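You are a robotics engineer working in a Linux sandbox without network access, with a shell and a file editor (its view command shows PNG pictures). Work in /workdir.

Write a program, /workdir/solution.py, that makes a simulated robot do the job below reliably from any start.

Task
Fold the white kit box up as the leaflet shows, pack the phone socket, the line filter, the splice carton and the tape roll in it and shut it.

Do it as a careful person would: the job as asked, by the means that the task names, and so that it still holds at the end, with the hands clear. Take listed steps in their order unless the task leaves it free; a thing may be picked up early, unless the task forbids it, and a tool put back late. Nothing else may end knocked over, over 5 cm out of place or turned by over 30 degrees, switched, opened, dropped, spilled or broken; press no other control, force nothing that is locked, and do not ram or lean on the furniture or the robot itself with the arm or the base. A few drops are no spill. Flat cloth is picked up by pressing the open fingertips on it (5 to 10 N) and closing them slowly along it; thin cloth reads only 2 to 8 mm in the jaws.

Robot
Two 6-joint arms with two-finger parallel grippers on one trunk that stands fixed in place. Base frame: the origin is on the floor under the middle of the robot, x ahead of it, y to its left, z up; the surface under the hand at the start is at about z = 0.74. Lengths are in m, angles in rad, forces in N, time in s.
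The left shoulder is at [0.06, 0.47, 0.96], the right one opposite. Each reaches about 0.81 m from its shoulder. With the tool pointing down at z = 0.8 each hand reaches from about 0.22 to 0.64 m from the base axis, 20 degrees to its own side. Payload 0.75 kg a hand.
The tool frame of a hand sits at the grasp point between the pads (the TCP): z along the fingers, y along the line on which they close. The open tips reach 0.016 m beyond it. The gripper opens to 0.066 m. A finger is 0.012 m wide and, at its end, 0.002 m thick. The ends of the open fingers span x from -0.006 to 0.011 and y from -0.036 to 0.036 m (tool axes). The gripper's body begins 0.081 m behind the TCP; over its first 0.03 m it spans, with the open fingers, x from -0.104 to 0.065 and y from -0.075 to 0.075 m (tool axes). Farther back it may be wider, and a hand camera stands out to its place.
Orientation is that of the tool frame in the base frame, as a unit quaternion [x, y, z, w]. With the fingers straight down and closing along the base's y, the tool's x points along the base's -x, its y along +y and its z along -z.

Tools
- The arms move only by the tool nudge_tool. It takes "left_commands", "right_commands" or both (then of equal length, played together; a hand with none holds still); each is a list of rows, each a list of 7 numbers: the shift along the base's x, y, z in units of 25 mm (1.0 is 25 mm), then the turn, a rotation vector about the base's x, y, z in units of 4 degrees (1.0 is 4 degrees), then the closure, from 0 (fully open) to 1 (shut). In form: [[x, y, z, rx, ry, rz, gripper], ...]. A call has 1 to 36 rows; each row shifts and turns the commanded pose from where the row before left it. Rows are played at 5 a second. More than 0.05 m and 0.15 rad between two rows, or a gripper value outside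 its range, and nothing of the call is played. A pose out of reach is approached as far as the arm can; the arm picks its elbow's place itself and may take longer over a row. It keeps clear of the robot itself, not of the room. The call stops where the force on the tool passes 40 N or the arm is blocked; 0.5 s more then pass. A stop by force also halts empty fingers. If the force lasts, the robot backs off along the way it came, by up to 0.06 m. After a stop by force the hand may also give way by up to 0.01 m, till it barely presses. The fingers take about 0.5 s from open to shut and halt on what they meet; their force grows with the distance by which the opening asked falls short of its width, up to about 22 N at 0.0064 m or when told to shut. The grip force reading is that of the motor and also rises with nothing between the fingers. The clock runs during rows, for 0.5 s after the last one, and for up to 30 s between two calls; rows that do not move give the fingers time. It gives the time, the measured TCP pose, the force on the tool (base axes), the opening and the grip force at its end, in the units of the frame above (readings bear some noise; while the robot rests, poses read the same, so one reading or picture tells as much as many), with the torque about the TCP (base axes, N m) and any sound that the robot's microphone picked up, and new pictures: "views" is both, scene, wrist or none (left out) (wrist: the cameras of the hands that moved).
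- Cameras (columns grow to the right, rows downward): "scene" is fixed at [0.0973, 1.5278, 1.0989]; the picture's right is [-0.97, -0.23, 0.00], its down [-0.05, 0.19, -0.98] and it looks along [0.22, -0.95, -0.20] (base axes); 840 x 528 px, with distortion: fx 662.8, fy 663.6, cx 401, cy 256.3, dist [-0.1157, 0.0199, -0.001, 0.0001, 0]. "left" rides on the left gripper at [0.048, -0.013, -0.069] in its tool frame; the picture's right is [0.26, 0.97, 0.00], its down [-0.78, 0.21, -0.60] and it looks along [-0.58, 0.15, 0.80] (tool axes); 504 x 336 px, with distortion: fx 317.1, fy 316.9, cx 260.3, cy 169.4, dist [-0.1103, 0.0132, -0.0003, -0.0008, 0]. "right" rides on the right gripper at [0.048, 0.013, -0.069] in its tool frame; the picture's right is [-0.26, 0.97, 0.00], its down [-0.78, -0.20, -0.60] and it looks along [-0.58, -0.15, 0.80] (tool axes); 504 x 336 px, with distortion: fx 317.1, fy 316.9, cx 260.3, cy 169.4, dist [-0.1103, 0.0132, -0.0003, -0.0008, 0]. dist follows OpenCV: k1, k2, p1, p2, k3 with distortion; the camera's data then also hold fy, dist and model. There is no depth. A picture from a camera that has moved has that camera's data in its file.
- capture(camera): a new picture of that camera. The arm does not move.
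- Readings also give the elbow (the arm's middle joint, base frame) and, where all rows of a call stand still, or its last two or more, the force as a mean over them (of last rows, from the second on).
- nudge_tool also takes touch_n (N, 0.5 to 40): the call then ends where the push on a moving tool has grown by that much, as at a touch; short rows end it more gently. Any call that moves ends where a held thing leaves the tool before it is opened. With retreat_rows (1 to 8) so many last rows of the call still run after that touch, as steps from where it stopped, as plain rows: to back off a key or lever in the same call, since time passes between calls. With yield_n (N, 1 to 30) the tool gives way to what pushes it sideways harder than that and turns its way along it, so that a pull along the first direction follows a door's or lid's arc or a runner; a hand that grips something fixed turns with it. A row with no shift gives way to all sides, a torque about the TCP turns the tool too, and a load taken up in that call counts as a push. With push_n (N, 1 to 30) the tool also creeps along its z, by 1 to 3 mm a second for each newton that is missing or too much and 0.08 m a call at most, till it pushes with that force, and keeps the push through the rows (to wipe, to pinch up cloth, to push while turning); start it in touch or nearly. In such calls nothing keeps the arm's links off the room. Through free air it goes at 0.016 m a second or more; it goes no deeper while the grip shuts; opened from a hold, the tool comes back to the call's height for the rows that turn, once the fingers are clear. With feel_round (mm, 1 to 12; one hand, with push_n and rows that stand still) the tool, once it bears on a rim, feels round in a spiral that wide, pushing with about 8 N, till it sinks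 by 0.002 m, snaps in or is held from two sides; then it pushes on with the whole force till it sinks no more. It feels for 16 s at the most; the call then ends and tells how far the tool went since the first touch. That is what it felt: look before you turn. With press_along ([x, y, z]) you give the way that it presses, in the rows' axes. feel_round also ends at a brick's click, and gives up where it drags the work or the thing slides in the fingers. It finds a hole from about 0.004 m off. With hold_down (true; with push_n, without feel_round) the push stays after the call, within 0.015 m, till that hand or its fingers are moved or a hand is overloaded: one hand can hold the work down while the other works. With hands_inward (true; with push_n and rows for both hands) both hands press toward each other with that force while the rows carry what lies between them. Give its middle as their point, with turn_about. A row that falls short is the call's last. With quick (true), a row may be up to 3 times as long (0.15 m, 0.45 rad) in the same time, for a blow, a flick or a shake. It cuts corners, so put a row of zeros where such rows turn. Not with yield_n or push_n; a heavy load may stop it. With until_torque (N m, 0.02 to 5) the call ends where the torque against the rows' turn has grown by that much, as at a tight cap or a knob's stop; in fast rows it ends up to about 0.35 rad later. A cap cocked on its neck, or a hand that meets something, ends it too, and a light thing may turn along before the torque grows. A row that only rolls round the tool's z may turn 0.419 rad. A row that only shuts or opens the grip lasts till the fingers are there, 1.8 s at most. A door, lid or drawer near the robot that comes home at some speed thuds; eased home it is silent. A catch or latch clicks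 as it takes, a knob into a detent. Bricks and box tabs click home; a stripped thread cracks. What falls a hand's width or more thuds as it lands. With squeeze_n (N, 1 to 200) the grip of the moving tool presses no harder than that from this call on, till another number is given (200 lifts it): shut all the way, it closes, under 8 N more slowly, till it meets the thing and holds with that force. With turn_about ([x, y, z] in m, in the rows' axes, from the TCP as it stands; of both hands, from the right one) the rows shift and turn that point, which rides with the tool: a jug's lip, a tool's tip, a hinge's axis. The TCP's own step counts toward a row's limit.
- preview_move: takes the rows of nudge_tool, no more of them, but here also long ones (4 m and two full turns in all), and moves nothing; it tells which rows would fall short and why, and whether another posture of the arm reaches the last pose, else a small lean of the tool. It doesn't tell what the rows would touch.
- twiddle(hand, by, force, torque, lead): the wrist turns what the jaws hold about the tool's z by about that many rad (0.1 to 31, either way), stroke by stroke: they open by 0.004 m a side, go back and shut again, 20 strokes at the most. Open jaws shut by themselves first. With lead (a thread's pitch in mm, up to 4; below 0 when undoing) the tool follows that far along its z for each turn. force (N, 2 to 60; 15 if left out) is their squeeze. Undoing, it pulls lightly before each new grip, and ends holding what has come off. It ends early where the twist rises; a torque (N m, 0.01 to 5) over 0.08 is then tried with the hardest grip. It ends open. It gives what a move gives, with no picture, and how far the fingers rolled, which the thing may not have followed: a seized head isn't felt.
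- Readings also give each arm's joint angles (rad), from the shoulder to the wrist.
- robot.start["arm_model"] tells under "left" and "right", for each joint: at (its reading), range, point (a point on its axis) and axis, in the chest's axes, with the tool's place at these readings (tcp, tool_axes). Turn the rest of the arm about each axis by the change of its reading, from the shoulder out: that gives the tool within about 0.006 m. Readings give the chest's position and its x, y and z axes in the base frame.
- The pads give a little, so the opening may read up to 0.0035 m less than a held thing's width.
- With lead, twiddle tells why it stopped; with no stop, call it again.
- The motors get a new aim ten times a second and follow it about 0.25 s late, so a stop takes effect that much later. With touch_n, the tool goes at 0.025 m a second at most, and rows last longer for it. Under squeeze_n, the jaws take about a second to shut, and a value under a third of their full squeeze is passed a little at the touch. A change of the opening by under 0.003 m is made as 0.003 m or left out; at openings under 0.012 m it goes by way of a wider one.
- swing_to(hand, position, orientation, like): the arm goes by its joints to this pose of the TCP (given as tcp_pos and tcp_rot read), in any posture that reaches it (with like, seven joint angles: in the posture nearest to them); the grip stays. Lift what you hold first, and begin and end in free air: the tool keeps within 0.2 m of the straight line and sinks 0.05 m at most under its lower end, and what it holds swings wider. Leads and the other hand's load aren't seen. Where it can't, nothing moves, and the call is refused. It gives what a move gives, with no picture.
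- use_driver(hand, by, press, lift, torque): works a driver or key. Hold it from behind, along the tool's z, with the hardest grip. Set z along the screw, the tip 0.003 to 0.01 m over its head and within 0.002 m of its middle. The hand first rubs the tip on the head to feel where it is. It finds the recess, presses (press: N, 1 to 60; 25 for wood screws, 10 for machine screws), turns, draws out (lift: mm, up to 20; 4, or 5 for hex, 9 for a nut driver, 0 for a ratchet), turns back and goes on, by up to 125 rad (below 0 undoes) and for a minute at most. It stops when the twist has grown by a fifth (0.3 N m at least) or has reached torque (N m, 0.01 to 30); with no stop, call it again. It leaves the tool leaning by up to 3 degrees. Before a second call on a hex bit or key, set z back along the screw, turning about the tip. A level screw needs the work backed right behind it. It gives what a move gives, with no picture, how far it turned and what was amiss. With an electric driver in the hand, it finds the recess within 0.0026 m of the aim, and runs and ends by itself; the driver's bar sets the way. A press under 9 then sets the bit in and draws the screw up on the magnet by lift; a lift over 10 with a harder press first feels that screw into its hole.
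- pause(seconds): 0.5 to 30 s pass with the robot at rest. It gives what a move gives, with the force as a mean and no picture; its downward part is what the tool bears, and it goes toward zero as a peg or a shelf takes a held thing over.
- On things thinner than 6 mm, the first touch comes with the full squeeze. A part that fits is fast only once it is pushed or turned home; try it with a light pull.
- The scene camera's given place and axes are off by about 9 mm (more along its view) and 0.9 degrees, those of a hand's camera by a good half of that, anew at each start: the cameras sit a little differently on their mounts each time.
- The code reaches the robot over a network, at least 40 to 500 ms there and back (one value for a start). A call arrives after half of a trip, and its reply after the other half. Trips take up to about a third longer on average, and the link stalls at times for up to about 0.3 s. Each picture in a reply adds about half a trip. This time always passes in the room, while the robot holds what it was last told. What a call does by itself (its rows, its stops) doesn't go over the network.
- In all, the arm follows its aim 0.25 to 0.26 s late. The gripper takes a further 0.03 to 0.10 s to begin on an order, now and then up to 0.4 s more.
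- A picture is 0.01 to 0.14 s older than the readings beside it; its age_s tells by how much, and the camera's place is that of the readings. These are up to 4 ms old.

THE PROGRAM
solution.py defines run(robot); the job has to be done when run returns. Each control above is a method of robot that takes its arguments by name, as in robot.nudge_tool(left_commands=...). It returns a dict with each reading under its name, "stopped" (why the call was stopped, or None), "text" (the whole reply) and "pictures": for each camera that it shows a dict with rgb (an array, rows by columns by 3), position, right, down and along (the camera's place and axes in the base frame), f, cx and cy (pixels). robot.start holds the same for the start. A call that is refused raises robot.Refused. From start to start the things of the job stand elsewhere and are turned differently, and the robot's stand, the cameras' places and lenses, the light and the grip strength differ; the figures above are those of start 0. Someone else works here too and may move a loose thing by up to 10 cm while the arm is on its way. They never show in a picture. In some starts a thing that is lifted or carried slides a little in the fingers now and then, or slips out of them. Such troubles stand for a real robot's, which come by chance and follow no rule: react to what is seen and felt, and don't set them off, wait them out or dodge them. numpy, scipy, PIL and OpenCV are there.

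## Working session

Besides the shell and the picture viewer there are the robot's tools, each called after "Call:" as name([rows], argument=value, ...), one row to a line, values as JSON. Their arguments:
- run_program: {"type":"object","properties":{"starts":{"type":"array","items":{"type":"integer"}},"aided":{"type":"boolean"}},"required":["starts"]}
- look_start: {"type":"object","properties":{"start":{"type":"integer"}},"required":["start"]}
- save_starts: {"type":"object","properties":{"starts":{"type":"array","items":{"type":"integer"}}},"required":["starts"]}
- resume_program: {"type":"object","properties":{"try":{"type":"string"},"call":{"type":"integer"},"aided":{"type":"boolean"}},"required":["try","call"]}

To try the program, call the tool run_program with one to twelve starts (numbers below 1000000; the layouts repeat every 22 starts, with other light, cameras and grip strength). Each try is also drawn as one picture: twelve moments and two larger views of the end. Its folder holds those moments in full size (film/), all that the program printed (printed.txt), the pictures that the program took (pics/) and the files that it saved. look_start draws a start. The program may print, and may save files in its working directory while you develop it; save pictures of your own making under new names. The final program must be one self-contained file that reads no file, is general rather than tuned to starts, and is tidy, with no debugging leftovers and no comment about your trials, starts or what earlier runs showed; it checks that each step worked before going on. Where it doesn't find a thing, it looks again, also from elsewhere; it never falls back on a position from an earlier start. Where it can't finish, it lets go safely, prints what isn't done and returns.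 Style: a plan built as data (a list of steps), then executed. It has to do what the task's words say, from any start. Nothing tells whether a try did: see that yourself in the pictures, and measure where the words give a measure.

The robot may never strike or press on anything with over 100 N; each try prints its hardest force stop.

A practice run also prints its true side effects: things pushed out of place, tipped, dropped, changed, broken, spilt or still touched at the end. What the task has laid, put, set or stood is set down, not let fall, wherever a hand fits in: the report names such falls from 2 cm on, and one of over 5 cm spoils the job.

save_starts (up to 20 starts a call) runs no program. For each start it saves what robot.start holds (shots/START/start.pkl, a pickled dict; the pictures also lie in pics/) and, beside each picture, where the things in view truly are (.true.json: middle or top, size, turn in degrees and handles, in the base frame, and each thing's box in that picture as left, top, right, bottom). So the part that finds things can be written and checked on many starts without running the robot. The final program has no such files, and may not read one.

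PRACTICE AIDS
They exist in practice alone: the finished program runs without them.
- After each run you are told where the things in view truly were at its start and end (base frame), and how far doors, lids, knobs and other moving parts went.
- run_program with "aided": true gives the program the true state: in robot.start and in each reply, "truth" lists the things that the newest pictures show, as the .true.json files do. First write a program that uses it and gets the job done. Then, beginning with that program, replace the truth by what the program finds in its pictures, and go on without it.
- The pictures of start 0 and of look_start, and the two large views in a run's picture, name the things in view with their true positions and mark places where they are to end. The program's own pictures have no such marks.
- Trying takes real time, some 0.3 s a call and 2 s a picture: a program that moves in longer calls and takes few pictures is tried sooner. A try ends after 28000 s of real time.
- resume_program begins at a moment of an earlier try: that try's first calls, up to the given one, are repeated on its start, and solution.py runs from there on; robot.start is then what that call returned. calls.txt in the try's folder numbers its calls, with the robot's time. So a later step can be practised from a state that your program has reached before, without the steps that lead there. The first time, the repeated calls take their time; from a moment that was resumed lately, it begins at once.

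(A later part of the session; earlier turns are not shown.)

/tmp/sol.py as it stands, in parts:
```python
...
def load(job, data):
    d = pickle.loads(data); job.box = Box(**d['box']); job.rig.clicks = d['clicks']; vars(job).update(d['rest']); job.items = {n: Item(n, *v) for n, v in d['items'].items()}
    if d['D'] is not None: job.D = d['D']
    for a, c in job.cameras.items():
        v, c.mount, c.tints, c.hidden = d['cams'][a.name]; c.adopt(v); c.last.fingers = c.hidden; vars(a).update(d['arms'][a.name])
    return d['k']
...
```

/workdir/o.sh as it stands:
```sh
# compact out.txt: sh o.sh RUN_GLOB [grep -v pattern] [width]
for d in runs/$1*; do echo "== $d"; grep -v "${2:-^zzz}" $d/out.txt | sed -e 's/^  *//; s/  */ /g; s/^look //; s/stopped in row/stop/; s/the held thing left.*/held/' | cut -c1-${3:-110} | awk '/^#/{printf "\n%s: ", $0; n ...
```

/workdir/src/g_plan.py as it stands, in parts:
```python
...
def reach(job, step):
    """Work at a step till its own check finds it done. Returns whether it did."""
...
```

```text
truly, at the end (base frame, m): white kit box inside top [0.375, 0.132, 0.742], turned -1.0 degrees; white kit box back wall middle [0.378, 0.226, 0.767], turned to 88.7 degrees (shut 90.0, open 0.0); white kit box lid middle [0.375, 0.136, 0.79], turned to 93.2 degrees (shut 90.0, open 0.0); white kit box left lid wing middle [0.288, 0.135, 0.769], turned to 90.1 degrees (shut 90.0, open 0.0); white kit box left side middle [0.284, 0.133, 0.767], turned to 90.3 degrees (shut 90.0, open 0.0); white kit box right lid wing middle [0.461, 0.13, 0.769], turned to 95.0 degrees (shut 90.0, open 0.0); white kit box right side middle [0.466, 0.129, 0.767], turned to 90.6 degrees (shut 90.0, open 0.0); white kit box wall top middle [0.373, 0.038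, 0.793], turned to 87.3 degrees (shut 90.0, open 0.0); white kit box lid flap middle [0.373, 0.044, 0.765], turned to 86.8 degrees (shut 90.0, open 0.0); white kit box inner wall middle [0.373, 0.041, 0.768], turned to 91.9 degrees (shut 90.0, open 0.0); white kit box front wall middle [0.373, 0.036, 0.767], turned to 89.5 degrees (shut 90.0, open 0.0)
truly, parts that move: white kit box left side turns from 90 (shut) to 0 (open) degrees: 0 at the start, 0 to 145.9 on the way, 90.3 at the end; white kit box left back ear turns from 90 (shut) to 0 (open) degrees: 0 at the start, -20.4 to 141.7 on the way, 89.5 at the end; white kit box left front ear turns from 90 (shut) to 0 (open) degrees: -0 at the start, -20.2 to 136.6 on the way, 89.6 at the end; white kit box back wall turns from 90 (shut) to 0 (open) degrees: -0 at the start, -1 to 90.5 on the way, 88.7 at the end; white kit box front wall turns from 90 (shut) to 0 (open) degrees: -0 at the start, -0.1 to 93.9 on the way, 89.5 at the end; white kit box wall top turns from 90 (shut) to 0 (open) degrees: -0 at the start, -0.1 to 98.6 on the way, 87.3 at the end; white kit box left lid wing turns from 90 (shut) to 0 (open) degrees: 0 at the start, 0 to 172 on the way, 90.1 at the end; white kit box inner wall turns from 90 (shut) to 0 (open) degrees: -0 at the start, -0.1 to 105.5 on the way, 91.9 at the end
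way clear for the blank: the splice carton is not held as planned
inner wall rolled and its tabs home: the inner wall sits on the ears
The box is folded, packed and shut.

start 123: the program ran to its end; ended at 1753 s after 558 calls; force stops 0; side effects: none; picture: runs/062_start123/film.png
truly, at the start (base frame, m): white kit box middle [0.472, 0.229, 0.741], turned 21.0 degrees; phone socket middle [0.477, -0.042, 0.752], turned -12.0 degrees; white kit box inside top [0.472, 0.231, 0.742], turned 21.0 degrees; line filter middle [0.307, 0.066, 0.751], turned -18.0 degrees; splice carton middle [0.31, -0.024, 0.752], turned 123.0 degrees; tape roll middle [0.606, -0.035, 0.749], turned -33.0 degrees; white kit box back wall middle [0.43, 0.342, 0.741], turned to -0.1 degrees (shut 90.0, open 0.0); white kit box left back ear middle [0.321, 0.301, 0.741], turned to -0.0 degrees (shut 90.0, open 0.0); white kit box left side middle [0.363, 0.188, 0.741], turned to -0.0 degrees (shut 90.0, open 0.0); white kit box left front ear middle [0.406, 0.075, 0.741], turned to 0.0 degrees (shut 90.0, open 0.0); white kit box right back ear middle [0.539, 0.383, 0.741], turned to -0.0 degrees (shut 90.0, open 0.0); white kit box right side middle [0.582, 0.271, 0.741], turned to -0.0 degrees (shut 90.0, open 0.0); white kit box lid middle [0.388, 0.452, 0.741], turned to 0.1 degrees (shut 90.0, open 0.0); white kit box left lid wing middle [0.286, 0.417, 0.741], turned to 0.0 degrees (shut 90.0, open 0.0); white kit box front wall middle [0.515, 0.116, 0.741], turned to 0.0 degrees (shut 90.0, open 0.0); white kit box wall top middle [0.525, 0.09, 0.741], turned to -0.0 degrees (shut 90.0, open 0.0)
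truly, at the end (base frame, m): white kit box middle [0.369, 0.136, 0.741], turned -3.0 degrees; phone socket middle [0.36, 0.734, 0.752], turned 59.0 degrees; white kit box inside top [0.369, 0.138, 0.742], turned -3.0 degrees; line filter middle [0.324, 0.646, 0.751], turned -30.0 degrees; splice carton middle [0.443, 0.658, 0.752], turned 122.0 degrees; tape roll middle [0.606, -0.035, 0.749], turned -33.0 degrees; white kit box left lid wing middle [0.293, 0.383, 0.762], turned to 86.5 degrees (shut 90.0, open 0.0); white kit box lid flap middle [0.387, 0.472, 0.762], turned to 70.0 degrees (shut 90.0, open 0.0); white kit box left back ear middle [0.282, 0.261, 0.767], turned to -4.0 degrees (shut 90.0, open 0.0); white kit box lid middle [0.382, 0.374, 0.741], turned to 0.1 degrees (shut 90.0, open 0.0); white kit box right lid wing middle [0.469, 0.373, 0.762], turned to 92.3 degrees (shut 90.0, open 0.0); white kit box back wall middle [0.375, 0.257, 0.741], turned to -0.1 degrees (shut 90.0, open 0.0); white kit box right back ear middle [0.469, 0.251, 0.767], turned to -4.6 degrees (shut 90.0, open 0.0); white kit box left side middle [0.277, 0.141, 0.767], turned to 89.2 degrees (shut 90.0, open 0.0); white kit box right side middle [0.46, 0.131, 0.767], turned to 89.2 degrees (shut 90.0, open 0.0); white kit box wall top middle [0.364, 0.044, 0.793], turned to 86.4 degrees (shut 90.0, open 0.0)
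truly, parts that move: white kit box back wall turns from 90 (shut) to 0 (open) degrees: -0.1 at the start, -1.5 to 1.1 on the way, -0.1 at the end; white kit box left back ear turns from 90 (shut) to 0 (open) degrees: -0 at the start, -17 to 0.1 on the way, -4 at the end; white kit box left side turns from 90 (shut) to 0 (open) degrees: -0 at the start, -0 to 145.8 on the way, 89.2 at the end; white kit box left front ear turns from 90 (shut) to 0 (open) degrees: 0 at the start, -17 to 138.7 on the way, 89.6 at the end; white kit box right back ear turns from 90 (shut) to 0 (open) degrees: -0 at the start, -21.2 to 0.2 on the way, -4.6 at the end; white kit box right side turns from 90 (shut) to 0 (open) degrees: -0 at the start, -0 to 147.7 on the way, 89.2 at the end; white kit box lid turns from 90 (shut) to 0 (open) degrees: 0.1 at the start, -0.4 to 0.2 on the way, 0.1 at the end; white kit box left lid wing turns from 90 (shut) to 0 (open) degrees: 0 at the start, 0 to 172 on the way, 86.5 at the end
Not done: inner wall rolled and its tabs home; back ears in; back wall and lid up; phone socket packed; line filter packed; splice carton packed; tape roll packed; lid shut

start 126: the program ran to its end; ended at 188 s after 67 calls; force stops 0; side effects: none; picture: runs/062_start126/film.png
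truly, at the start (base frame, m): white kit box middle [0.352, 0.08, 0.741], turned 5.0 degrees; phone socket middle [0.306, -0.151, 0.753], turned 6.0 degrees; white kit box inside top [0.352, 0.082, 0.742], turned 5.0 degrees; line filter middle [0.616, 0.094, 0.751], turned -132.0 degrees; splice carton middle [0.478, -0.124, 0.754], turned 129.0 degrees; tape roll middle [0.663, -0.128, 0.749], turned 175.0 degrees; white kit box back wall middle [0.341, 0.201, 0.741], turned to 0.0 degrees (shut 90.0, open 0.0); white kit box left side middle [0.236, 0.07, 0.741], turned to -0.0 degrees (shut 90.0, open 0.0); white kit box left back ear middle [0.225, 0.189, 0.741], turned to 0.0 degrees (shut 90.0, open 0.0); white kit box inner wall middle [0.368, -0.096, 0.741], turned to -0.0 degrees (shut 90.0, open 0.0); white kit box right side middle [0.469, 0.091, 0.741], turned to 0.0 degrees (shut 90.0, open 0.0); white kit box wall top middle [0.366, -0.068, 0.741], turned to -0.0 degrees (shut 90.0, open 0.0); white kit box right back ear middle [0.457, 0.21, 0.741], turned to 0.0 degrees (shut 90.0, open 0.0); white kit box front wall middle [0.363, -0.04, 0.741], turned to 0.0 degrees (shut 90.0, open 0.0); white kit box left front ear middle [0.247, -0.051, 0.741], turned to -0.0 degrees (shut 90.0, open 0.0); white kit box lid middle [0.331, 0.317, 0.741], turned to 0.0 degrees (shut 90.0, open 0.0)
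truly, at the end (base frame, m): white kit box middle [0.371, 0.124, 0.741], turned 4.0 degrees; phone socket middle [0.306, -0.15, 0.752], turned 7.0 degrees; white kit box inside top [0.371, 0.125, 0.742], turned 4.0 degrees; line filter middle [0.616, 0.094, 0.751], turned -132.0 degrees; splice carton middle [0.471, 0.604, 0.752], turned 91.0 degrees; tape roll middle [0.663, -0.128, 0.749], turned 175.0 degrees; white kit box left side middle [0.254, 0.114, 0.741], turned to 0.3 degrees (shut 90.0, open 0.0); white kit box left back ear middle [0.245, 0.234, 0.741], turned to 0.2 degrees (shut 90.0, open 0.0); white kit box left front ear middle [0.264, -0.007, 0.741], turned to 0.2 degrees (shut 90.0, open 0.0); white kit box back wall middle [0.361, 0.244, 0.741], turned to 0.0 degrees (shut 90.0, open 0.0); white kit box front wall middle [0.38, 0.003, 0.741], turned to 0.1 degrees (shut 90.0, open 0.0); white kit box wall top middle [0.382, -0.025, 0.741], turned to -0.1 degrees (shut 90.0, open 0.0); white kit box inner wall middle [0.385, -0.053, 0.741], turned to -0.1 degrees (shut 90.0, open 0.0); white kit box right side middle [0.488, 0.133, 0.741], turned to 0.3 degrees (shut 90.0, open 0.0); white kit box left lid wing middle [0.244, 0.356, 0.741], turned to 0.0 degrees (shut 90.0, open 0.0); white kit box lid middle [0.352, 0.361, 0.741], turned to -0.0 degrees (shut 90.0, open 0.0)
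truly, parts that move: white kit box back wall turns from 90 (shut) to 0 (open) degrees: 0 at the start, 0 to 0.1 on the way, 0 at the end; white kit box left side turns from 90 (shut) to 0 (open) degrees: -0 at the start, -0 to 0.3 on the way, 0.3 at the end; white kit box left back ear turns from 90 (shut) to 0 (open) degrees: 0 at the start, 0 to 0.2 on the way, 0.2 at the end; white kit box inner wall turns from 90 (shut) to 0 (open) degrees: -0 at the start, -0.1 to -0 on the way, -0.1 at the end; white kit box right side turns from 90 (shut) to 0 (open) degrees: 0 at the start, 0 to 0.3 on the way, 0.3 at the end; white kit box wall top turns from 90 (shut) to 0 (open) degrees: -0 at the start, -0.1 to -0 on the way, -0.1 at the end; white kit box right back ear turns from 90 (shut) to 0 (open) degrees: 0 at the start, 0 to 0.3 on the way, 0.3 at the end; white kit box front wall turns from 90 (shut) to 0 (open) degrees: 0 at the start, 0 to 0.1 on the way, 0.1 at the end
left side up: a move was stopped: out of reach
left side up: a move was stopped: out of reach

start 127: the program ran to its end; ended at 1391 s after 443 calls; force stops 0; side effects: kit box is still touched; kit box front is still touched; kit box inner is still touched; picture: runs/062_start127/film.png
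truly, at the start (base frame, m): white kit box middle [0.37, 0.104, 0.741], turned -16.0 degrees; phone socket middle [0.334, -0.176, 0.752], turned -156.0 degrees; white kit box inside top [0.37, 0.105, 0.742], turned -16.0 degrees; line filter middle [0.653, -0.176, 0.751], turned -7.0 degrees; splice carton middle [0.448, -0.131, 0.752], turned -95.0 degrees; tape roll middle [0.522, -0.146, 0.749], turned -77.0 degrees; white kit box left side middle [0.257, 0.136, 0.741], turned to 0.0 degrees (shut 90.0, open 0.0); white kit box front wall middle [0.337, -0.012, 0.741], turned to -0.0 degrees (shut 90.0, open 0.0); white kit box back wall middle [0.403, 0.22, 0.741], turned to -0.0 degrees (shut 90.0, open 0.0); white kit box left front ear middle [0.224, 0.02, 0.741], turned to -0.0 degrees (shut 90.0, open 0.0); white kit box wall top middle [0.329, -0.039, 0.741], turned to -0.0 degrees (shut 90.0, open 0.0); white kit box left back ear middle [0.291, 0.252, 0.741], turned to 0.0 degrees (shut 90.0, open 0.0); white kit box right side middle [0.483, 0.072, 0.741], turned to 0.0 degrees (shut 90.0, open 0.0); white kit box inner wall middle [0.321, -0.066, 0.741], turned to -0.0 degrees (shut 90.0, open 0.0); white kit box right front ear middle [0.449, -0.045, 0.741], turned to -0.0 degrees (shut 90.0, open 0.0); white kit box right back ear middle [0.515, 0.187, 0.741], turned to 0.0 degrees (shut 90.0, open 0.0)
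truly, at the end (base frame, m): white kit box middle [0.379, 0.135, 0.741], turned 0.0 degrees; phone socket middle [0.334, -0.176, 0.752], turned -156.0 degrees; white kit box inside top [0.379, 0.136, 0.742], turned 0.0 degrees; line filter middle [0.653, -0.176, 0.751], turned -7.0 degrees; splice carton middle [0.469, -0.14, 0.752], turned -115.0 degrees; tape roll middle [0.522, -0.146, 0.749], turned -77.0 degrees; white kit box wall top middle [0.38, 0.043, 0.795], turned to 32.1 degrees (shut 90.0, open 0.0); white kit box inner wall middle [0.38, 0.069, 0.792], turned to 68.2 degrees (shut 90.0, open 0.0); white kit box front wall middle [0.38, 0.041, 0.767], turned to 91.1 degrees (shut 90.0, open 0.0); white kit box left front ear middle [0.315, 0.047, 0.769], turned to 97.4 degrees (shut 90.0, open 0.0); white kit box back wall middle [0.379, 0.256, 0.741], turned to 0.2 degrees (shut 90.0, open 0.0); white kit box right front ear middle [0.444, 0.047, 0.769], turned to 98.1 degrees (shut 90.0, open 0.0); white kit box left side middle [0.286, 0.135, 0.767], turned to 84.4 degrees (shut 90.0, open 0.0); white kit box right side middle [0.473, 0.135, 0.767], turned to 84.6 degrees (shut 90.0, open 0.0); white kit box left back ear middle [0.282, 0.255, 0.766], turned to -6.6 degrees (shut 90.0, open 0.0); white kit box right back ear middle [0.474, 0.255, 0.766], turned to -2.7 degrees (shut 90.0, open 0.0)
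truly, parts that move: white kit box left side turns from 90 (shut) to 0 (open) degrees: 0 at the start, 0 to 145.4 on the way, 84.4 at the end; white kit box front wall turns from 90 (shut) to 0 (open) degrees: -0 at the start, -0.1 to 94 on the way, 91.1 at the end; white kit box back wall turns from 90 (shut) to 0 (open) degrees: -0 at the start, -0.7 to 0.4 on the way, 0.2 at the end; white kit box left front ear turns from 90 (shut) to 0 (open) degrees: -0 at the start, -19.6 to 135.8 on the way, 97.4 at the end; white kit box wall top turns from 90 (shut) to 0 (open) degrees: -0 at the start, -0 to 101.4 on the way, 32.1 at the end; white kit box left back ear turns from 90 (shut) to 0 (open) degrees: 0 at the start, -19.7 to 0.1 on the way, -6.6 at the end; white kit box right side turns from 90 (shut) to 0 (open) degrees: 0 at the start, 0 to 144 on the way, 84.6 at the end; white kit box inner wall turns from 90 (shut) to 0 (open) degrees: -0 at the start, -0.1 to 73.1 on the way, 68.2 at the end
inner wall rolled and its tabs home: the inner wall sits on the ears
inner wall rolled and its tabs home: the inner wall sits on the ears
```

```bash
cd /workdir
grep -h -m2 "out of reach" runs/062_start111/out.txt runs/062_start126/out.txt | cut -c1-170; grep -h 'seat\|drag\|holding' runs/062_start111/trace.txt | head -4 | cut -c1-130;  grep -h 'seat\|drag\|holding' runs/062_start126/trace.txt | head -9 | cut -c1-130; python3 - <<'E'
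import pickle,re,numpy as np
from scipy.spatial.transform import Rotation as R
for s in (111,126):
    L=pickle.load(open(f'runs/062_start{s}/log.pkl','rb'))
    for i,(n,k,r) in enumerate(L):
        if 'out of reach' in r.get('text',''):
            print(s,i,re.search(r'left hand out of reach.*',r['text'])[0][:330], r['left_tcp_pos'], R.from_quat(r['left_tcp_rot']).as_matrix().round(2).T.tolist()); break
E
```

```text
   ! 43 left hand out of reach, approached as far as the arm can: row 3 (row 3: the arm would meet the robot's body; short by 0.009 m and 
  TROUBLE c43 a move was stopped: out of reach
   ! 47 left hand out of reach, approached as far as the arm can: row 4 (row 4: the arm would meet the robot's body; short by 0.004 m and 
  TROUBLE c47 a move was stopped: out of reach
c42 t144 seat:1282 lift:1294 l[-114,11,76]e[-1,1,0] w65.0/66 g0 F8 | 0.2,0.0,0.1 
c43 t145 seat:1283 lift:1294 l[-113,11,31]e[0,1,27] w65.0/66 g0 F3 | 0.2,0.0,0.1 
c52 t163 seat:1282 lift:1294 l[-112,11,75]e[0,1,0] w65.0/66 g0 F3 | 1.4,0.5,0.0 
c53 t165 seat:1283 lift:1294 l[-113,10,35]e[0,0,31] w65.0/66 g0 F3 | 1.4,0.5,0.0 
c38 t130 holding:1365 __enter__:141 l[-41,66,100]e[-1,1,-1] w41.2/40 g0 F9 | -0.2,-0.1,-0.1 
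c39 t132 holding:1367 __enter__:141 l[-41,67,5]e[-1,1,-1] w41.2/40 g0 F4 | -0.2,-0.1,-0.1 
c40 t133 settle:374 holding:1368 l[-41,66,5]e[-1,1,0] w41.2/40 g0 F8 | -0.2,-0.1,-0.1 
c41 t134 settle:374 holding:1368 l[-41,66,5]e[-1,0,-1] w41.2/40 g0 F7 | -0.2,-0.1,-0.1 
c42 t136 holding:1369 __enter__:141 l[-40,65,0]e[0,0,-1] w41.2/40 g0 F12 | -0.3,-0.1,-0.1 
c43 t138 drag_nearer:1383 crease:1419 l[-13,115,0]e[-3,-1,-1] w41.2/40 g0 F12 | 22.0,40.8,-0.8 
c44 t140 holding:1372 __exit__:148 l[-35,72,101]e[0,-1,0] w41.2/40 g0 F5 | -3.7,-1.9,-0.7 
c46 t148 seat:1282 lift:1294 l[-113,11,75]e[0,1,-1] w66.0/66 g0 F4 | -0.8,0.9,-0.0 
c47 t149 seat:1283 lift:1294 l[-111,11,8]e[1,1,5] w66.0/66 g0 F3 | -0.8,0.9,-0.0 
111 43 left hand out of reach, approached as far as the arm can: row 3 (row 3: the arm would meet the robot's body; short by 0.009 m and 0.0 rad) [0.2375, 0.1515, 0.7922] [[-0.29, 0.96, -0.02], [0.96, 0.29, -0.06], [-0.05, -0.03, -1.0]]
126 47 left hand out of reach, approached as far as the arm can: row 4 (row 4: the arm would meet the robot's body; short by 0.004 m and 0.0 rad) [0.2572, 0.1198, 0.7657] [[-0.11, 0.99, -0.01], [0.99, 0.11, 0.05], [0.06, -0.0, -1.0]]
```

```bash
cd /workdir; for s in 116 118; do sh o.sh 062_start$s 'cal \|see\|plan' 70 | grep "^# 9" | cut -c1-600; c=$(grep "^# 9" runs/062_start$s/out.txt | grep -o " c[0-9]*" | tr -d ' c'); awk -v c=$c '{n=substr($1,2)+0} n>c && n<c+24' runs/062_start$s/trace.txt | grep -v "picture_from\|park" | sed -e 's/ t[0-9]* / /; s/LS[0-9]* //; s/RS[0-9]* //; s/[LR][FB]E-[0-9]* //g' | cut -c1-130; done
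```

```text
# 9 left wing up c152 t419: c159 1.00 d1.3 0.5,0.8,-0.0 LW9/9 | c160+ 0.99 d0.6 0.7,0.8,-0.0 LW10/9 | c168 0.12 d9.5 -66.7,130.2,-7.9 tilt66 LW79/33 | c169+ 0.11 d16.0 -82.8,64.2,-14.7 tilt74 LW104/33 | c170++ 0.05 d4.5 -34.6,150.2,-54.7 tilt65 LW71/33 | c171++ 0.04 d2.8 93.7,100.9,2.3 tilt49 RS67/76 LS90/79 LW83/33 | c172++ 0.02 d14.6 173.4,331.4,81.3 tilt56 RS85/76 LS71/79 LW93/33 | ! 173 the left forearm leant on something, up to 8 N | c173++ 0.05 d2.0 158.8,206.7,90.7 tilt69 RS85/76 LS87/79 LW95/29 | ! 174 the left forearm leant on something, up to 6 N | c174++ 0.05 d4.5 230.7,321.2,115.8 
c153 seat:1282 lift:1294 l[-103,255,76]e[0,0,1] w65.4/66 g0 F6 | 1.0,0.8,0.1 LBE-5
c154 seat:1283 lift:1294 l[-104,256,4]e[-1,1,0] w65.4/66 g0 F4 | 1.0,0.8,0.1 LBE-5
c155 seat:1285 lift:1294 l[-105,256,-1]e[-2,1,-1] w65.7/66 g1 F12 | 1.0,0.8,0.1 LBE-5
c156 lift:1295 crease:1423 l[-102,256,-1]e[-1,1,-1] w60.0/56 g6 F16 | -0.0,0.6,-0.2 LBE-5
c157 lift:1303 crease:1423 l[-94,256,9]e[5,1,-3] w49.2/51 g0 F13 | 1.0,0.2,0.1 LW9
c158 release:1315 lift:1308 l[-105,255,70]e[0,0,0] w66.0/66 g0 F6 | 2.2,0.2,-0.2 LW9
c161 seat:1282 lift:1294 l[-102,254,77]e[0,-1,2] w66.0/66 g0 F6 | 0.7,0.8,-0.0 LW9
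c162 seat:1283 lift:1294 l[-103,255,5]e[-1,0,0] w66.0/66 g0 F4 | 0.7,0.8,-0.0 LW9
c163 settle:374 seat:1284 l[-101,255,5]e[1,0,0] w66.0/66 g0 F7 | 0.7,0.8,-0.0 LW9
c164 seat:1285 lift:1294 l[-103,256,0]e[-1,1,-1] w66.0/66 g0 F11 | 0.7,0.8,-0.0 LW9
c165 lift:1295 crease:1423 l[-102,256,0]e[-1,1,-1] w61.5/56 g7 F17 | -0.4,0.7,0.1 LW9
c166 lift:1303 crease:1423 l[-89,256,19]e[0,1,-2] w50.4/44 g8 F25 | -0.4,0.7,0.1 LW71
c167 release:1315 lift:1308 l[-103,256,71]e[1,1,1] w66.0/66 g0 F7 | -18.2,-4.0,-0.6 tilt62 BW-3 LID-5 LW33
# 9 left wing up c174 t525: c183 0.00 d26.5 174.9,274.3,36.6 tilt21 LW101/25 | c184+ 0.01 d18.4 152.7,-52.4,57.4 tilt63 LW86/24 | ! 185 the left forearm leant on something, up to 40 N stop 11 (left ha | TROUBLE c185 a move was stopped: stop 11 (left hand): | ! 187 the left forearm leant on something, up to 8 N | ! 189 the left forearm leant on something, up to 5 N | c190 0.22 d4.0 -3.1,-70.2,-4.8 tilt58 LW63/13 | c191+ 0.10 d3.9 41.1,-96.1,25.6 tilt64 LW63/13 | c192++ 0.10 d4.5 20.6,282.3,149.1 tilt48 LW98/15 | c193++ 0.07 d8.9 115.6,210.4,122.9 tilt58 RS88/78 LS77/79 LW71/14 | c194++ 0.07 d6.
c175 seat:1282 lift:1294 l[-101,256,77]e[2,1,2] w65.8/66 g0 F7 | 0.5,0.3,0.1 RBE-2
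c176 seat:1283 lift:1294 l[-104,255,3]e[-1,0,0] w65.8/66 g0 F4 | 0.5,0.3,0.1 RBE-2
c177 settle:374 seat:1284 l[-102,255,4]e[1,0,1] w65.8/66 g0 F8 | 0.5,0.3,0.1 RBE-2
c178 seat:1285 lift:1294 l[-103,255,-1]e[0,0,-1] w65.5/66 g0 F17 | 0.5,0.3,0.1 RBE-2
c179 lift:1295 crease:1423 l[-102,255,-1]e[0,0,-1] w61.6/56 g5 F18 | 0.1,-0.1,0.1 RBE-2
c180 lift:1303 crease:1423 l[-95,255,11]e[3,0,-2] w58.8/52 g8 F24 | 2.1,-0.6,-0.1 LW33
c181 lift:1303 crease:1423 l[-87,254,19]e[2,0,-2] w53.2/46 g3 F25 | 2.1,-0.6,-0.1 LW63
c182 release:1315 lift:1308 l[-103,255,71]e[1,0,0] w65.8/66 g0 F7 | -18.4,-3.8,-0.4 tilt60 BW-3 LID-5 LW25
```

```bash
cd /workdir && ls && wc -l src/*.py && cat src/a_motion.py
```

```text
__pycache__
an1.py
an10.py
an11.py
an12.py
an13.py
an14.py
an15.py
an16.py
an2.py
an20.py
an21.py
an22.py
an23.py
an24.py
an25.py
an26.py
an27.py
an28.py
an29.py
an3.py
an30.py
an31.py
an32.py
an33.py
an4.py
an40.py
an41.py
an42.py
an43.py
an44.py
an45.py
an46.py
an47.py
an48.py
an49.py
an5.py
an6.py
an7.py
an8.py
an9.py
b.sh
cal.py
dev
ds.py
fake.py
fall.sh
fit1.pkl
fit_005_start14.pkl
fit_005_start20.pkl
fo.sh
geo.py
last.sh
last2.sh
lay.py
lk.py
m.sh
mont.py
o.sh
old
pics
replay.py
rp.py
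runs
shots
solution.py
src
start0
sub.py
t1.py
t2.py
t3.py
tr.py
tt.sh
v
vis0.py
vis1.py
   374 src/a_motion.py
   636 src/b_vision.py
   204 src/c_setup.py
   209 src/d_strokes.py
   264 src/e_fold.py
   230 src/f_pack.py
    55 src/g_plan.py
     6 src/x1.py
     6 src/x10.py
    23 src/x11.py
    11 src/x2.py
    17 src/x3.py
    48 src/x4.py
    62 src/x5.py
    12 src/x6.py
    81 src/x7.py
    77 src/x8.py
    11 src/x9.py
   135 src/z_dev.py
  2461 total
"""Fold the white kit box, pack the four things in it and shut it.

Lengths are in mm and forces in N. Fold angles are in degrees, joint angles in rad.
"""
import re
from collections import namedtuple
from contextlib import contextmanager, suppress
from functools import partial
from itertools import islice, product

import cv2
import numpy as np
from scipy.optimize import least_squares
from scipy.spatial.transform import Rotation


class Trouble(Exception):
    """A step cannot go on as planned."""


# ---------------------------------------------------------------- geometry

EX, EY, EZ = np.eye(3)
inv, norm = np.linalg.inv, np.linalg.norm


def sind(a):
    return np.sin(np.radians(a))


def cosd(a):
    return np.cos(np.radians(a))


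def unit(v):
    return np.asarray(v, float) / norm(v)


def expr(v):
    return cv2.Rodrigues(np.array(v, float))[0]


def logr(R):
    return Rotation.from_matrix(R).as_rotvec()


def turn(axis, degrees):
    return expr(np.asarray(axis) * np.radians(degrees))


def pose(p=(0, 0, 0), R=np.eye(3)):
    T = np.eye(4)
    T[:3, :3], T[:3, 3] = R, p
    return T


def twist(x):
    """The pose given by a shift and a rotation vector."""
    return pose(x[:3], expr(x[3:]))


def carry(T, points):
    return np.asarray(points, float) @ T[:3, :3].T + T[:3, 3]


def heading(T):
    return np.degrees(np.arctan2(T[1, 0], T[0, 0]))


def tool_axes(fingers, closing):
    z = unit(fingers)
    y = unit(closing - z * (closing @ z))
    return np.array([np.cross(y, z), y, z]).T


# ---------------------------------------------------------------- the arms

SIDE = {"left": 1, "right": -1}
UPPER_ARM, FOREARM, HAND = np.array([59.55, 0, 300]), 300, 200
SHOULDER = np.array([60, 470, 960])
LIMITS = np.array([[-3.05, 3.05], [-1.815, 1.22], [.3, 3.1], [-3.05, 3.05], [-1.83, 2.19], [-3.05, 3.05]])
SAG = np.array([0, 2.9, 2.9, 8, 8, 0]) * 1e-6                # rad per N mm of the links' weight
FRICTION = np.array([4, 4.5, 6, 3, 3, 5]) * 1e-3             # rad by which a moving joint trails
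GEAR_FRICTION = np.array([0, 1.15, .9, 0, 0, 0]) * 1e-6      # and more of that per N mm of load
COMPLIANCE = np.array([10.5, 3.8, 4.4, 13, 27, 50]) * 1e-6      # rad per N mm of load
TIP = np.array([3.2, 0, 15.3])                        # between the fingertips, tool axes
TIP_THICKNESS, TIP_WIDTH, OPEN = 2.16, 9.7, 66
RECESS = .1                                           # slope at which a finger's inner face recedes from its tip
FULL_SQUEEZE = 200
DOWN = np.diag([-1., 1, -1])

# A waypoint: tool pose, opening, force on the work, number of rows. None keeps what was.
Via = namedtuple("Via", "pose width force rows", defaults=(None,) * 4)


def placed(tips, R):
    """The tool pose with these axes that has the fingertips at this point."""
    return pose(np.asarray(tips, float) - R @ TIP, R)


def leaning(closing, roll=0, pitch=0):
    """Axes of a tool that points down and closes along this direction, rolled about x and then pitched about y."""
    closing = unit(closing)
    return tool_axes(closing * sind(roll) - EZ * cosd(roll), closing * cosd(roll) + EZ * sind(roll)) @ turn(EY, pitch)


def flipped(R):
    """The same grasp with the fingers changed over."""
    return R * [-1, -1, 1]


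def clear_of_body(T):
    """Whether a hand at the height of the bench keeps off the robot's own body."""
    return carry(T, [TIP, -EZ * 130])[:, 0].min() - OPEN / 2 * abs(T[0, 1]) > 212


def about_y(a):
    c, s = np.cos(a), np.sin(a)
    return np.array([[c, 0, s], [0, 1, 0], [-s, 0, c]])


def about_z(a):
    c, s = np.cos(a), np.sin(a)
    return np.array([[c, -s, 0], [s, c, 0], [0, 0, 1]])


class Arm:
    """One arm's kinematics, their calibration, and the offsets that make the soft joints track."""

    def __init__(self, name, reading):
        self.name, self.side = name, SIDE[name]
        self.shoulder = SHOULDER * [1, self.side, 1]
        self.offsets, self.base, self.tool = np.zeros(6), np.eye(4), np.eye(4)
        self.read(reading)
        self.resync()
        self.width = self.opening
        self.command = self.forward(self.q - self.sag(self.q))

    def links(self, q):
        s = self.side
        R0 = about_z(-s * q[0])
        R1 = R0 @ about_y(q[1])
        R2 = R1 @ about_y(q[2])
        R3 = R2 @ about_z(-s * q[3])
        R4 = R3 @ about_y(q[4])
        R5 = R4 @ about_z(-s * q[5])
        elbow = self.shoulder + R1 @ UPPER_ARM
        wrist = elbow + R2[:, 2] * FOREARM
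        points = np.array([self.shoulder, self.shoulder, elbow, wrist, wrist, wrist])
        axes = np.array([-s * EZ, R0[:, 1], R1[:, 1], -s * R2[:, 2], R3[:, 1], -s * R4[:, 2]])
        return pose(wrist + R5[:, 2] * HAND, R5), points, axes

    def forward(self, q):
        return self.links(q)[0]

    def inverse(self, T, near=None):
        s, upper = self.side, norm(UPPER_ARM)
        w = T[:3, 3] - T[:3, 2] * HAND - self.shoulder
        c = (w @ w - upper ** 2 - FOREARM ** 2) / (2 * upper * FOREARM)
        if abs(c) > 1:
            return None
        bend, crank = np.arccos(c), np.arctan2(UPPER_ARM[0], UPPER_ARM[2])
        q0 = -s * np.arctan2(w[1], w[0])
        q1 = np.arctan2(norm(w[:2]), w[2]) - np.arctan2(FOREARM * np.sin(bend), upper + FOREARM * c) - crank
        q2 = bend + crank
        M = (about_z(-s * q0) @ about_y(q1 + q2)).T @ T[:3, :3]
        a, b, g = np.arctan2(M[1, 2], M[0, 2]), np.arccos(np.clip(M[2, 2], -1, 1)), np.arctan2(M[2, 1], -M[2, 0])
        plain = np.array([q0, q1, q2, -s * a, b, -s * g])
        if near is None:
            return plain
        both = [plain, np.array([q0, q1, q2, -s * (a + np.pi), -b, -s * (g + np.pi)])]
        for q in both:
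            q[[3, 5]] += 2 * np.pi * np.round((near - q)[[3, 5]] / (2 * np.pi))
        return min(both, key=lambda q: np.abs(q - near).sum())

    def weight(self, q):
        T, points, axes = self.links(q)
        masses = [(.9, points[1:3].mean(0), 2), (.7, points[2:4].mean(0), 3), (.9, points[3] + T[:3, :3] @ [10, 0, 90], 6)]
        torque = np.zeros(6)
        for kg, at, joints in masses:
            torque[:joints] += (np.cross(axes, at - points) @ (-9.81 * kg * EZ))[:joints]
        return torque

    def sag(self, q):
        return SAG * self.weight(q)

    def miss(self):
        """How far the fingertips are from where they are meant to be."""
        return carry(self.true_pose(), TIP) - carry(self.true_pose(self.aim), TIP)

    def read(self, reading):
        value = lambda key: np.array(reading[f"{self.name}_{key}"], float)
        self.reported = pose(value("tcp_pos") * 1000, Rotation.from_quat(value("tcp_rot")).as_matrix())
        coarse = np.delete(value("joint angles"), 2)
        fine = self.inverse(self.reported, coarse)
        self.q = fine if fine is not None and np.abs(fine - coarse).max() < .01 else coarse
        self.opening, self.squeeze, self.felt = float(value("opening")) * 1000, float(value("gripper_force")), value("force")

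    def resync(self):
        """After a stop the commanded pose is only roughly known."""
        self.command, self.aim, self.adrift = self.forward(self.q), self.q.copy(), True
        self.drift, self.bias, self.force = np.zeros(6), np.zeros(6), np.zeros(3)

    def true_pose(self, q=None):
        return self.base @ self.forward((self.q if q is None else q) + self.offsets) @ self.tool

    def joints_for(self, T, near=None):
        q = self.inverse(inv(self.base) @ T @ inv(self.tool), None if near is None else near + self.offsets)
        return None if q is None else q - self.offsets

    def solve(self, T, near=None):
        q = self.joints_for(T, near)
        if q is None or (q < LIMITS[:, 0] + .03).any() or (q > LIMITS[:, 1] - .03).any():
            raise Trouble(f"the {self.name} hand does not reach {np.round(T[:3, 3])}")
        return q

    def room(self, poses):
        """The smallest margin to a joint's limit or a straight wrist along these poses."""
        q, margin = None, 9
        for T in poses:
            q = self.joints_for(T, q)
            if q is None:
                return -9
            margin = min(margin, (q - LIMITS[:, 0]).min(), (LIMITS[:, 1] - q).min(), abs(q[4]) - .1)
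        return margin

    def easiest(self, ways, poses_of):
        """Of several ways to make a stroke, the one that leaves most room. Earlier ones are preferred."""
        def merit(numbered):
            poses = poses_of(numbered[1])
            room = self.room(poses)
            spin = abs(self.joints_for(poses[0])[5]) if room > 0 else 0
            return min(room, .28) - .004 * numbered[0] - .01 * spin
        return max(enumerate(ways), key=merit)[1]

    def row(self, q, width, force, next_q):
        """One row of nudge_tool, led by the sag, the friction and the wanted force."""
        T, points, axes = self.links(q)
        torque = np.cross(axes, carry(T, TIP) - points) @ force
        step, pressing = q - self.aim, np.sign(torque) * (np.abs(torque) > 1000)
        self.drift = np.clip(self.drift + step / np.where(pressing, .003, .001), -1, 1)
        yielding = (step * pressing < -1e-4) & ((next_q - q) * pressing < 1e-4)
        self.drift = np.where((pressing != 0) & ~yielding, pressing, self.drift)
        before, weight = self.command, self.weight(q)
        friction = (FRICTION + GEAR_FRICTION * np.abs(weight - torque)) * self.drift
        self.command = self.forward(q - SAG * weight + friction + self.bias + COMPLIANCE * torque)
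        self.aim, self.width, self.force = q, width, force
        shift = (self.command - before)[:3, 3] / 25
        spin = np.degrees(logr(self.command[:3, :3] @ before[:3, :3].T)) / 4
        return [*map(float, shift), *map(float, spin), float(np.clip(1 - width / OPEN, 0, 1))]

    def path(self, vias, step=20, spin=.1):
        """Rows (joints, opening, force) that take the fingertips along straight lines."""
        q, width, force, rows = self.aim, self.width, self.force, []
        for via in vias:
            via = via if isinstance(via, Via) else Via(via)
            A = self.true_pose(q)
            B = A if via.pose is None else via.pose
            width1 = width if via.width is None else via.width
            force1 = force if via.force is None else np.asarray(via.force, float)
            a, b, v = carry(A, TIP), carry(B, TIP), logr(B[:3, :3] @ A[:3, :3].T)
            n = via.rows or int(max(1, np.ceil(norm(b - a) / step), np.ceil(norm(v) / spin)))
            t = 0
            while t < 1 - 1e-6:
                dt = min(1 / n, 1 - t)
                while True:
                    R = expr(v * (t + dt)) @ A[:3, :3]
                    q1 = self.solve(pose(a + (b - a) * (t + dt) - R @ TIP, R), q)
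                    if np.abs(q1 - q).max() < .18 or dt < .02 / n:
                        break
                    dt *= .7
                t, q = t + dt, q1
                rows.append((q, width + (width1 - width) * t, force + (force1 - force) * t))
            width, force = width1, force1
        return rows

    def joint_path(self, q, width=None, floor=None):
        """Rows that go to these joint angles through free air, the fingertips no lower than floor."""
        width = self.width if width is None else width
        start = self.aim
        n = int(np.abs((q - start) * [1, 1, 1, .7, .7, .6]).max() / .07) + 1
        while True:
            qs = [start + (q - start) * k / n for k in range(n + 1)]
            if floor is not None:
                qs[1:-1] = [self.lifted(u, floor) for u in qs[1:-1]]
            Ts = [self.forward(u) for u in qs]
            if all(norm(logr(A[:3, :3] @ B[:3, :3].T)) < .115 and norm((A - B)[:3, 3]) < 32 for A, B in zip(Ts, Ts[1:])):
                return [(u, self.width + (width - self.width) * k / n, np.zeros(3)) for k, u in enumerate(qs) if k]
            n += 1

    def lifted(self, q, floor):
        T = self.true_pose(q)
        short = floor - carry(T, TIP)[2]
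        up = self.joints_for(pose(EZ * short) @ T, q) if short > 0 else None
        return q if up is None or np.abs(up - q).max() > .5 else up


class Rig:
    """Plays paths on the robot and keeps the arms' readings."""

    def __init__(self, robot):
        self.robot, self.reply, self.clicks = robot, robot.start, 0
        self.arms = {name: Arm(name, robot.start) for name in SIDE}
        self.left, self.right = self.arms["left"], self.arms["right"]

    def call(self, control, **arguments):
        try:
            self.note(getattr(self.robot, control)(**arguments))
        except self.robot.Refused as refusal:
            for arm in self.arms.values():
                arm.resync()
            raise Trouble(f"a move was refused: {refusal}") from refusal

    def note(self, reply):
        self.reply, self.clicks = reply, self.clicks + "".join(re.findall("heard:.*", reply["text"])).count("click")
        for arm in self.arms.values():
            arm.read(reply)

    def play(self, paths, may_stop=False, **options):
        """Play rows for one arm or both. Returns whether they ran to their end."""
        n = max(map(len, paths.values())) + 2 * ("views" in options)
        paths = {arm: rows + rows[-1:] * (n + 1 - len(rows)) for arm, rows in paths.items()}
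        i = 0
        while i < n:
            chunk = range(i, min(i + 36, n))
            rows = {f"{arm.name}_commands": [arm.row(*p[k], p[k + 1][0]) for k in chunk] for arm, p in paths.items()}
            extra = {key: value for key, value in options.items() if key != "views" or chunk.stop == n}
            if any(norm(r[:3]) > 1.95 or norm(r[3:6]) > 2.1 for hand in rows.values() for r in hand):
                extra["quick"] = True
            self.call("nudge_tool", **rows, **extra)
            i, text = chunk.stop, self.reply["text"]
            if self.reply["stopped"] or "out of reach" in text:
                for arm in self.arms.values():
                    if arm not in paths and arm.force.any():
                        paths[arm] = [(arm.aim, arm.width, arm.force)] * (n + 1)
                    arm.resync()
                slipped = re.search(r"stopped in row (\d+).*held thing left", text)
                if may_stop:
                    return False
                if not slipped:
                    raise Trouble(f"a move was stopped: {self.reply['stopped'] or 'out of reach'}")
                i = chunk.start + int(slipped[1])
        return True

    def move(self, arm, *vias, step=20, spin=.1, **options):
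        return self.play({arm: arm.path(vias, step, spin)}, **options)

    def travel(self, arm, T, width=None, **options):
        """Go to a pose by the joints, no lower than its two ends."""
        if arm.adrift:
            self.swing(arm, arm.true_pose(), arm.q)
        floor = min(carry(T, TIP)[2], carry(arm.true_pose(arm.aim), TIP)[2])
        arm.bias = np.zeros(6)
        return self.play({arm: arm.joint_path(arm.solve(T), width, floor)}, **options)

    def swing(self, arm, T, near=None):
        """Go to a pose in the robot's own way; afterwards the commanded pose is known exactly."""
        q = arm.solve(T, near)
        C = arm.forward(q)
        self.call("swing_to", hand=arm.name, position=list(C[:3, 3] / 1000), like=list(np.insert(q, 2, 0)),
                  orientation=list(Rotation.from_matrix(C[:3, :3]).as_quat()))
        arm.resync()
        arm.command, arm.adrift = C, False

    def settle(self, arm, within=1.0, tries=2):
        """Take out what is left of the fingertips' error at the end of a move."""
        for _ in range(tries):
            if norm(arm.miss()) < within:
                return
            error = arm.aim - arm.q
            large = np.abs(error) > .0012
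            arm.bias += np.where(large & (np.sign(error) * arm.drift > .9), .9 * error, 0)
            arm.drift = np.where(large, np.sign(error), arm.drift)
            self.play({arm: [(arm.aim, arm.width, arm.force)] * 2})
```

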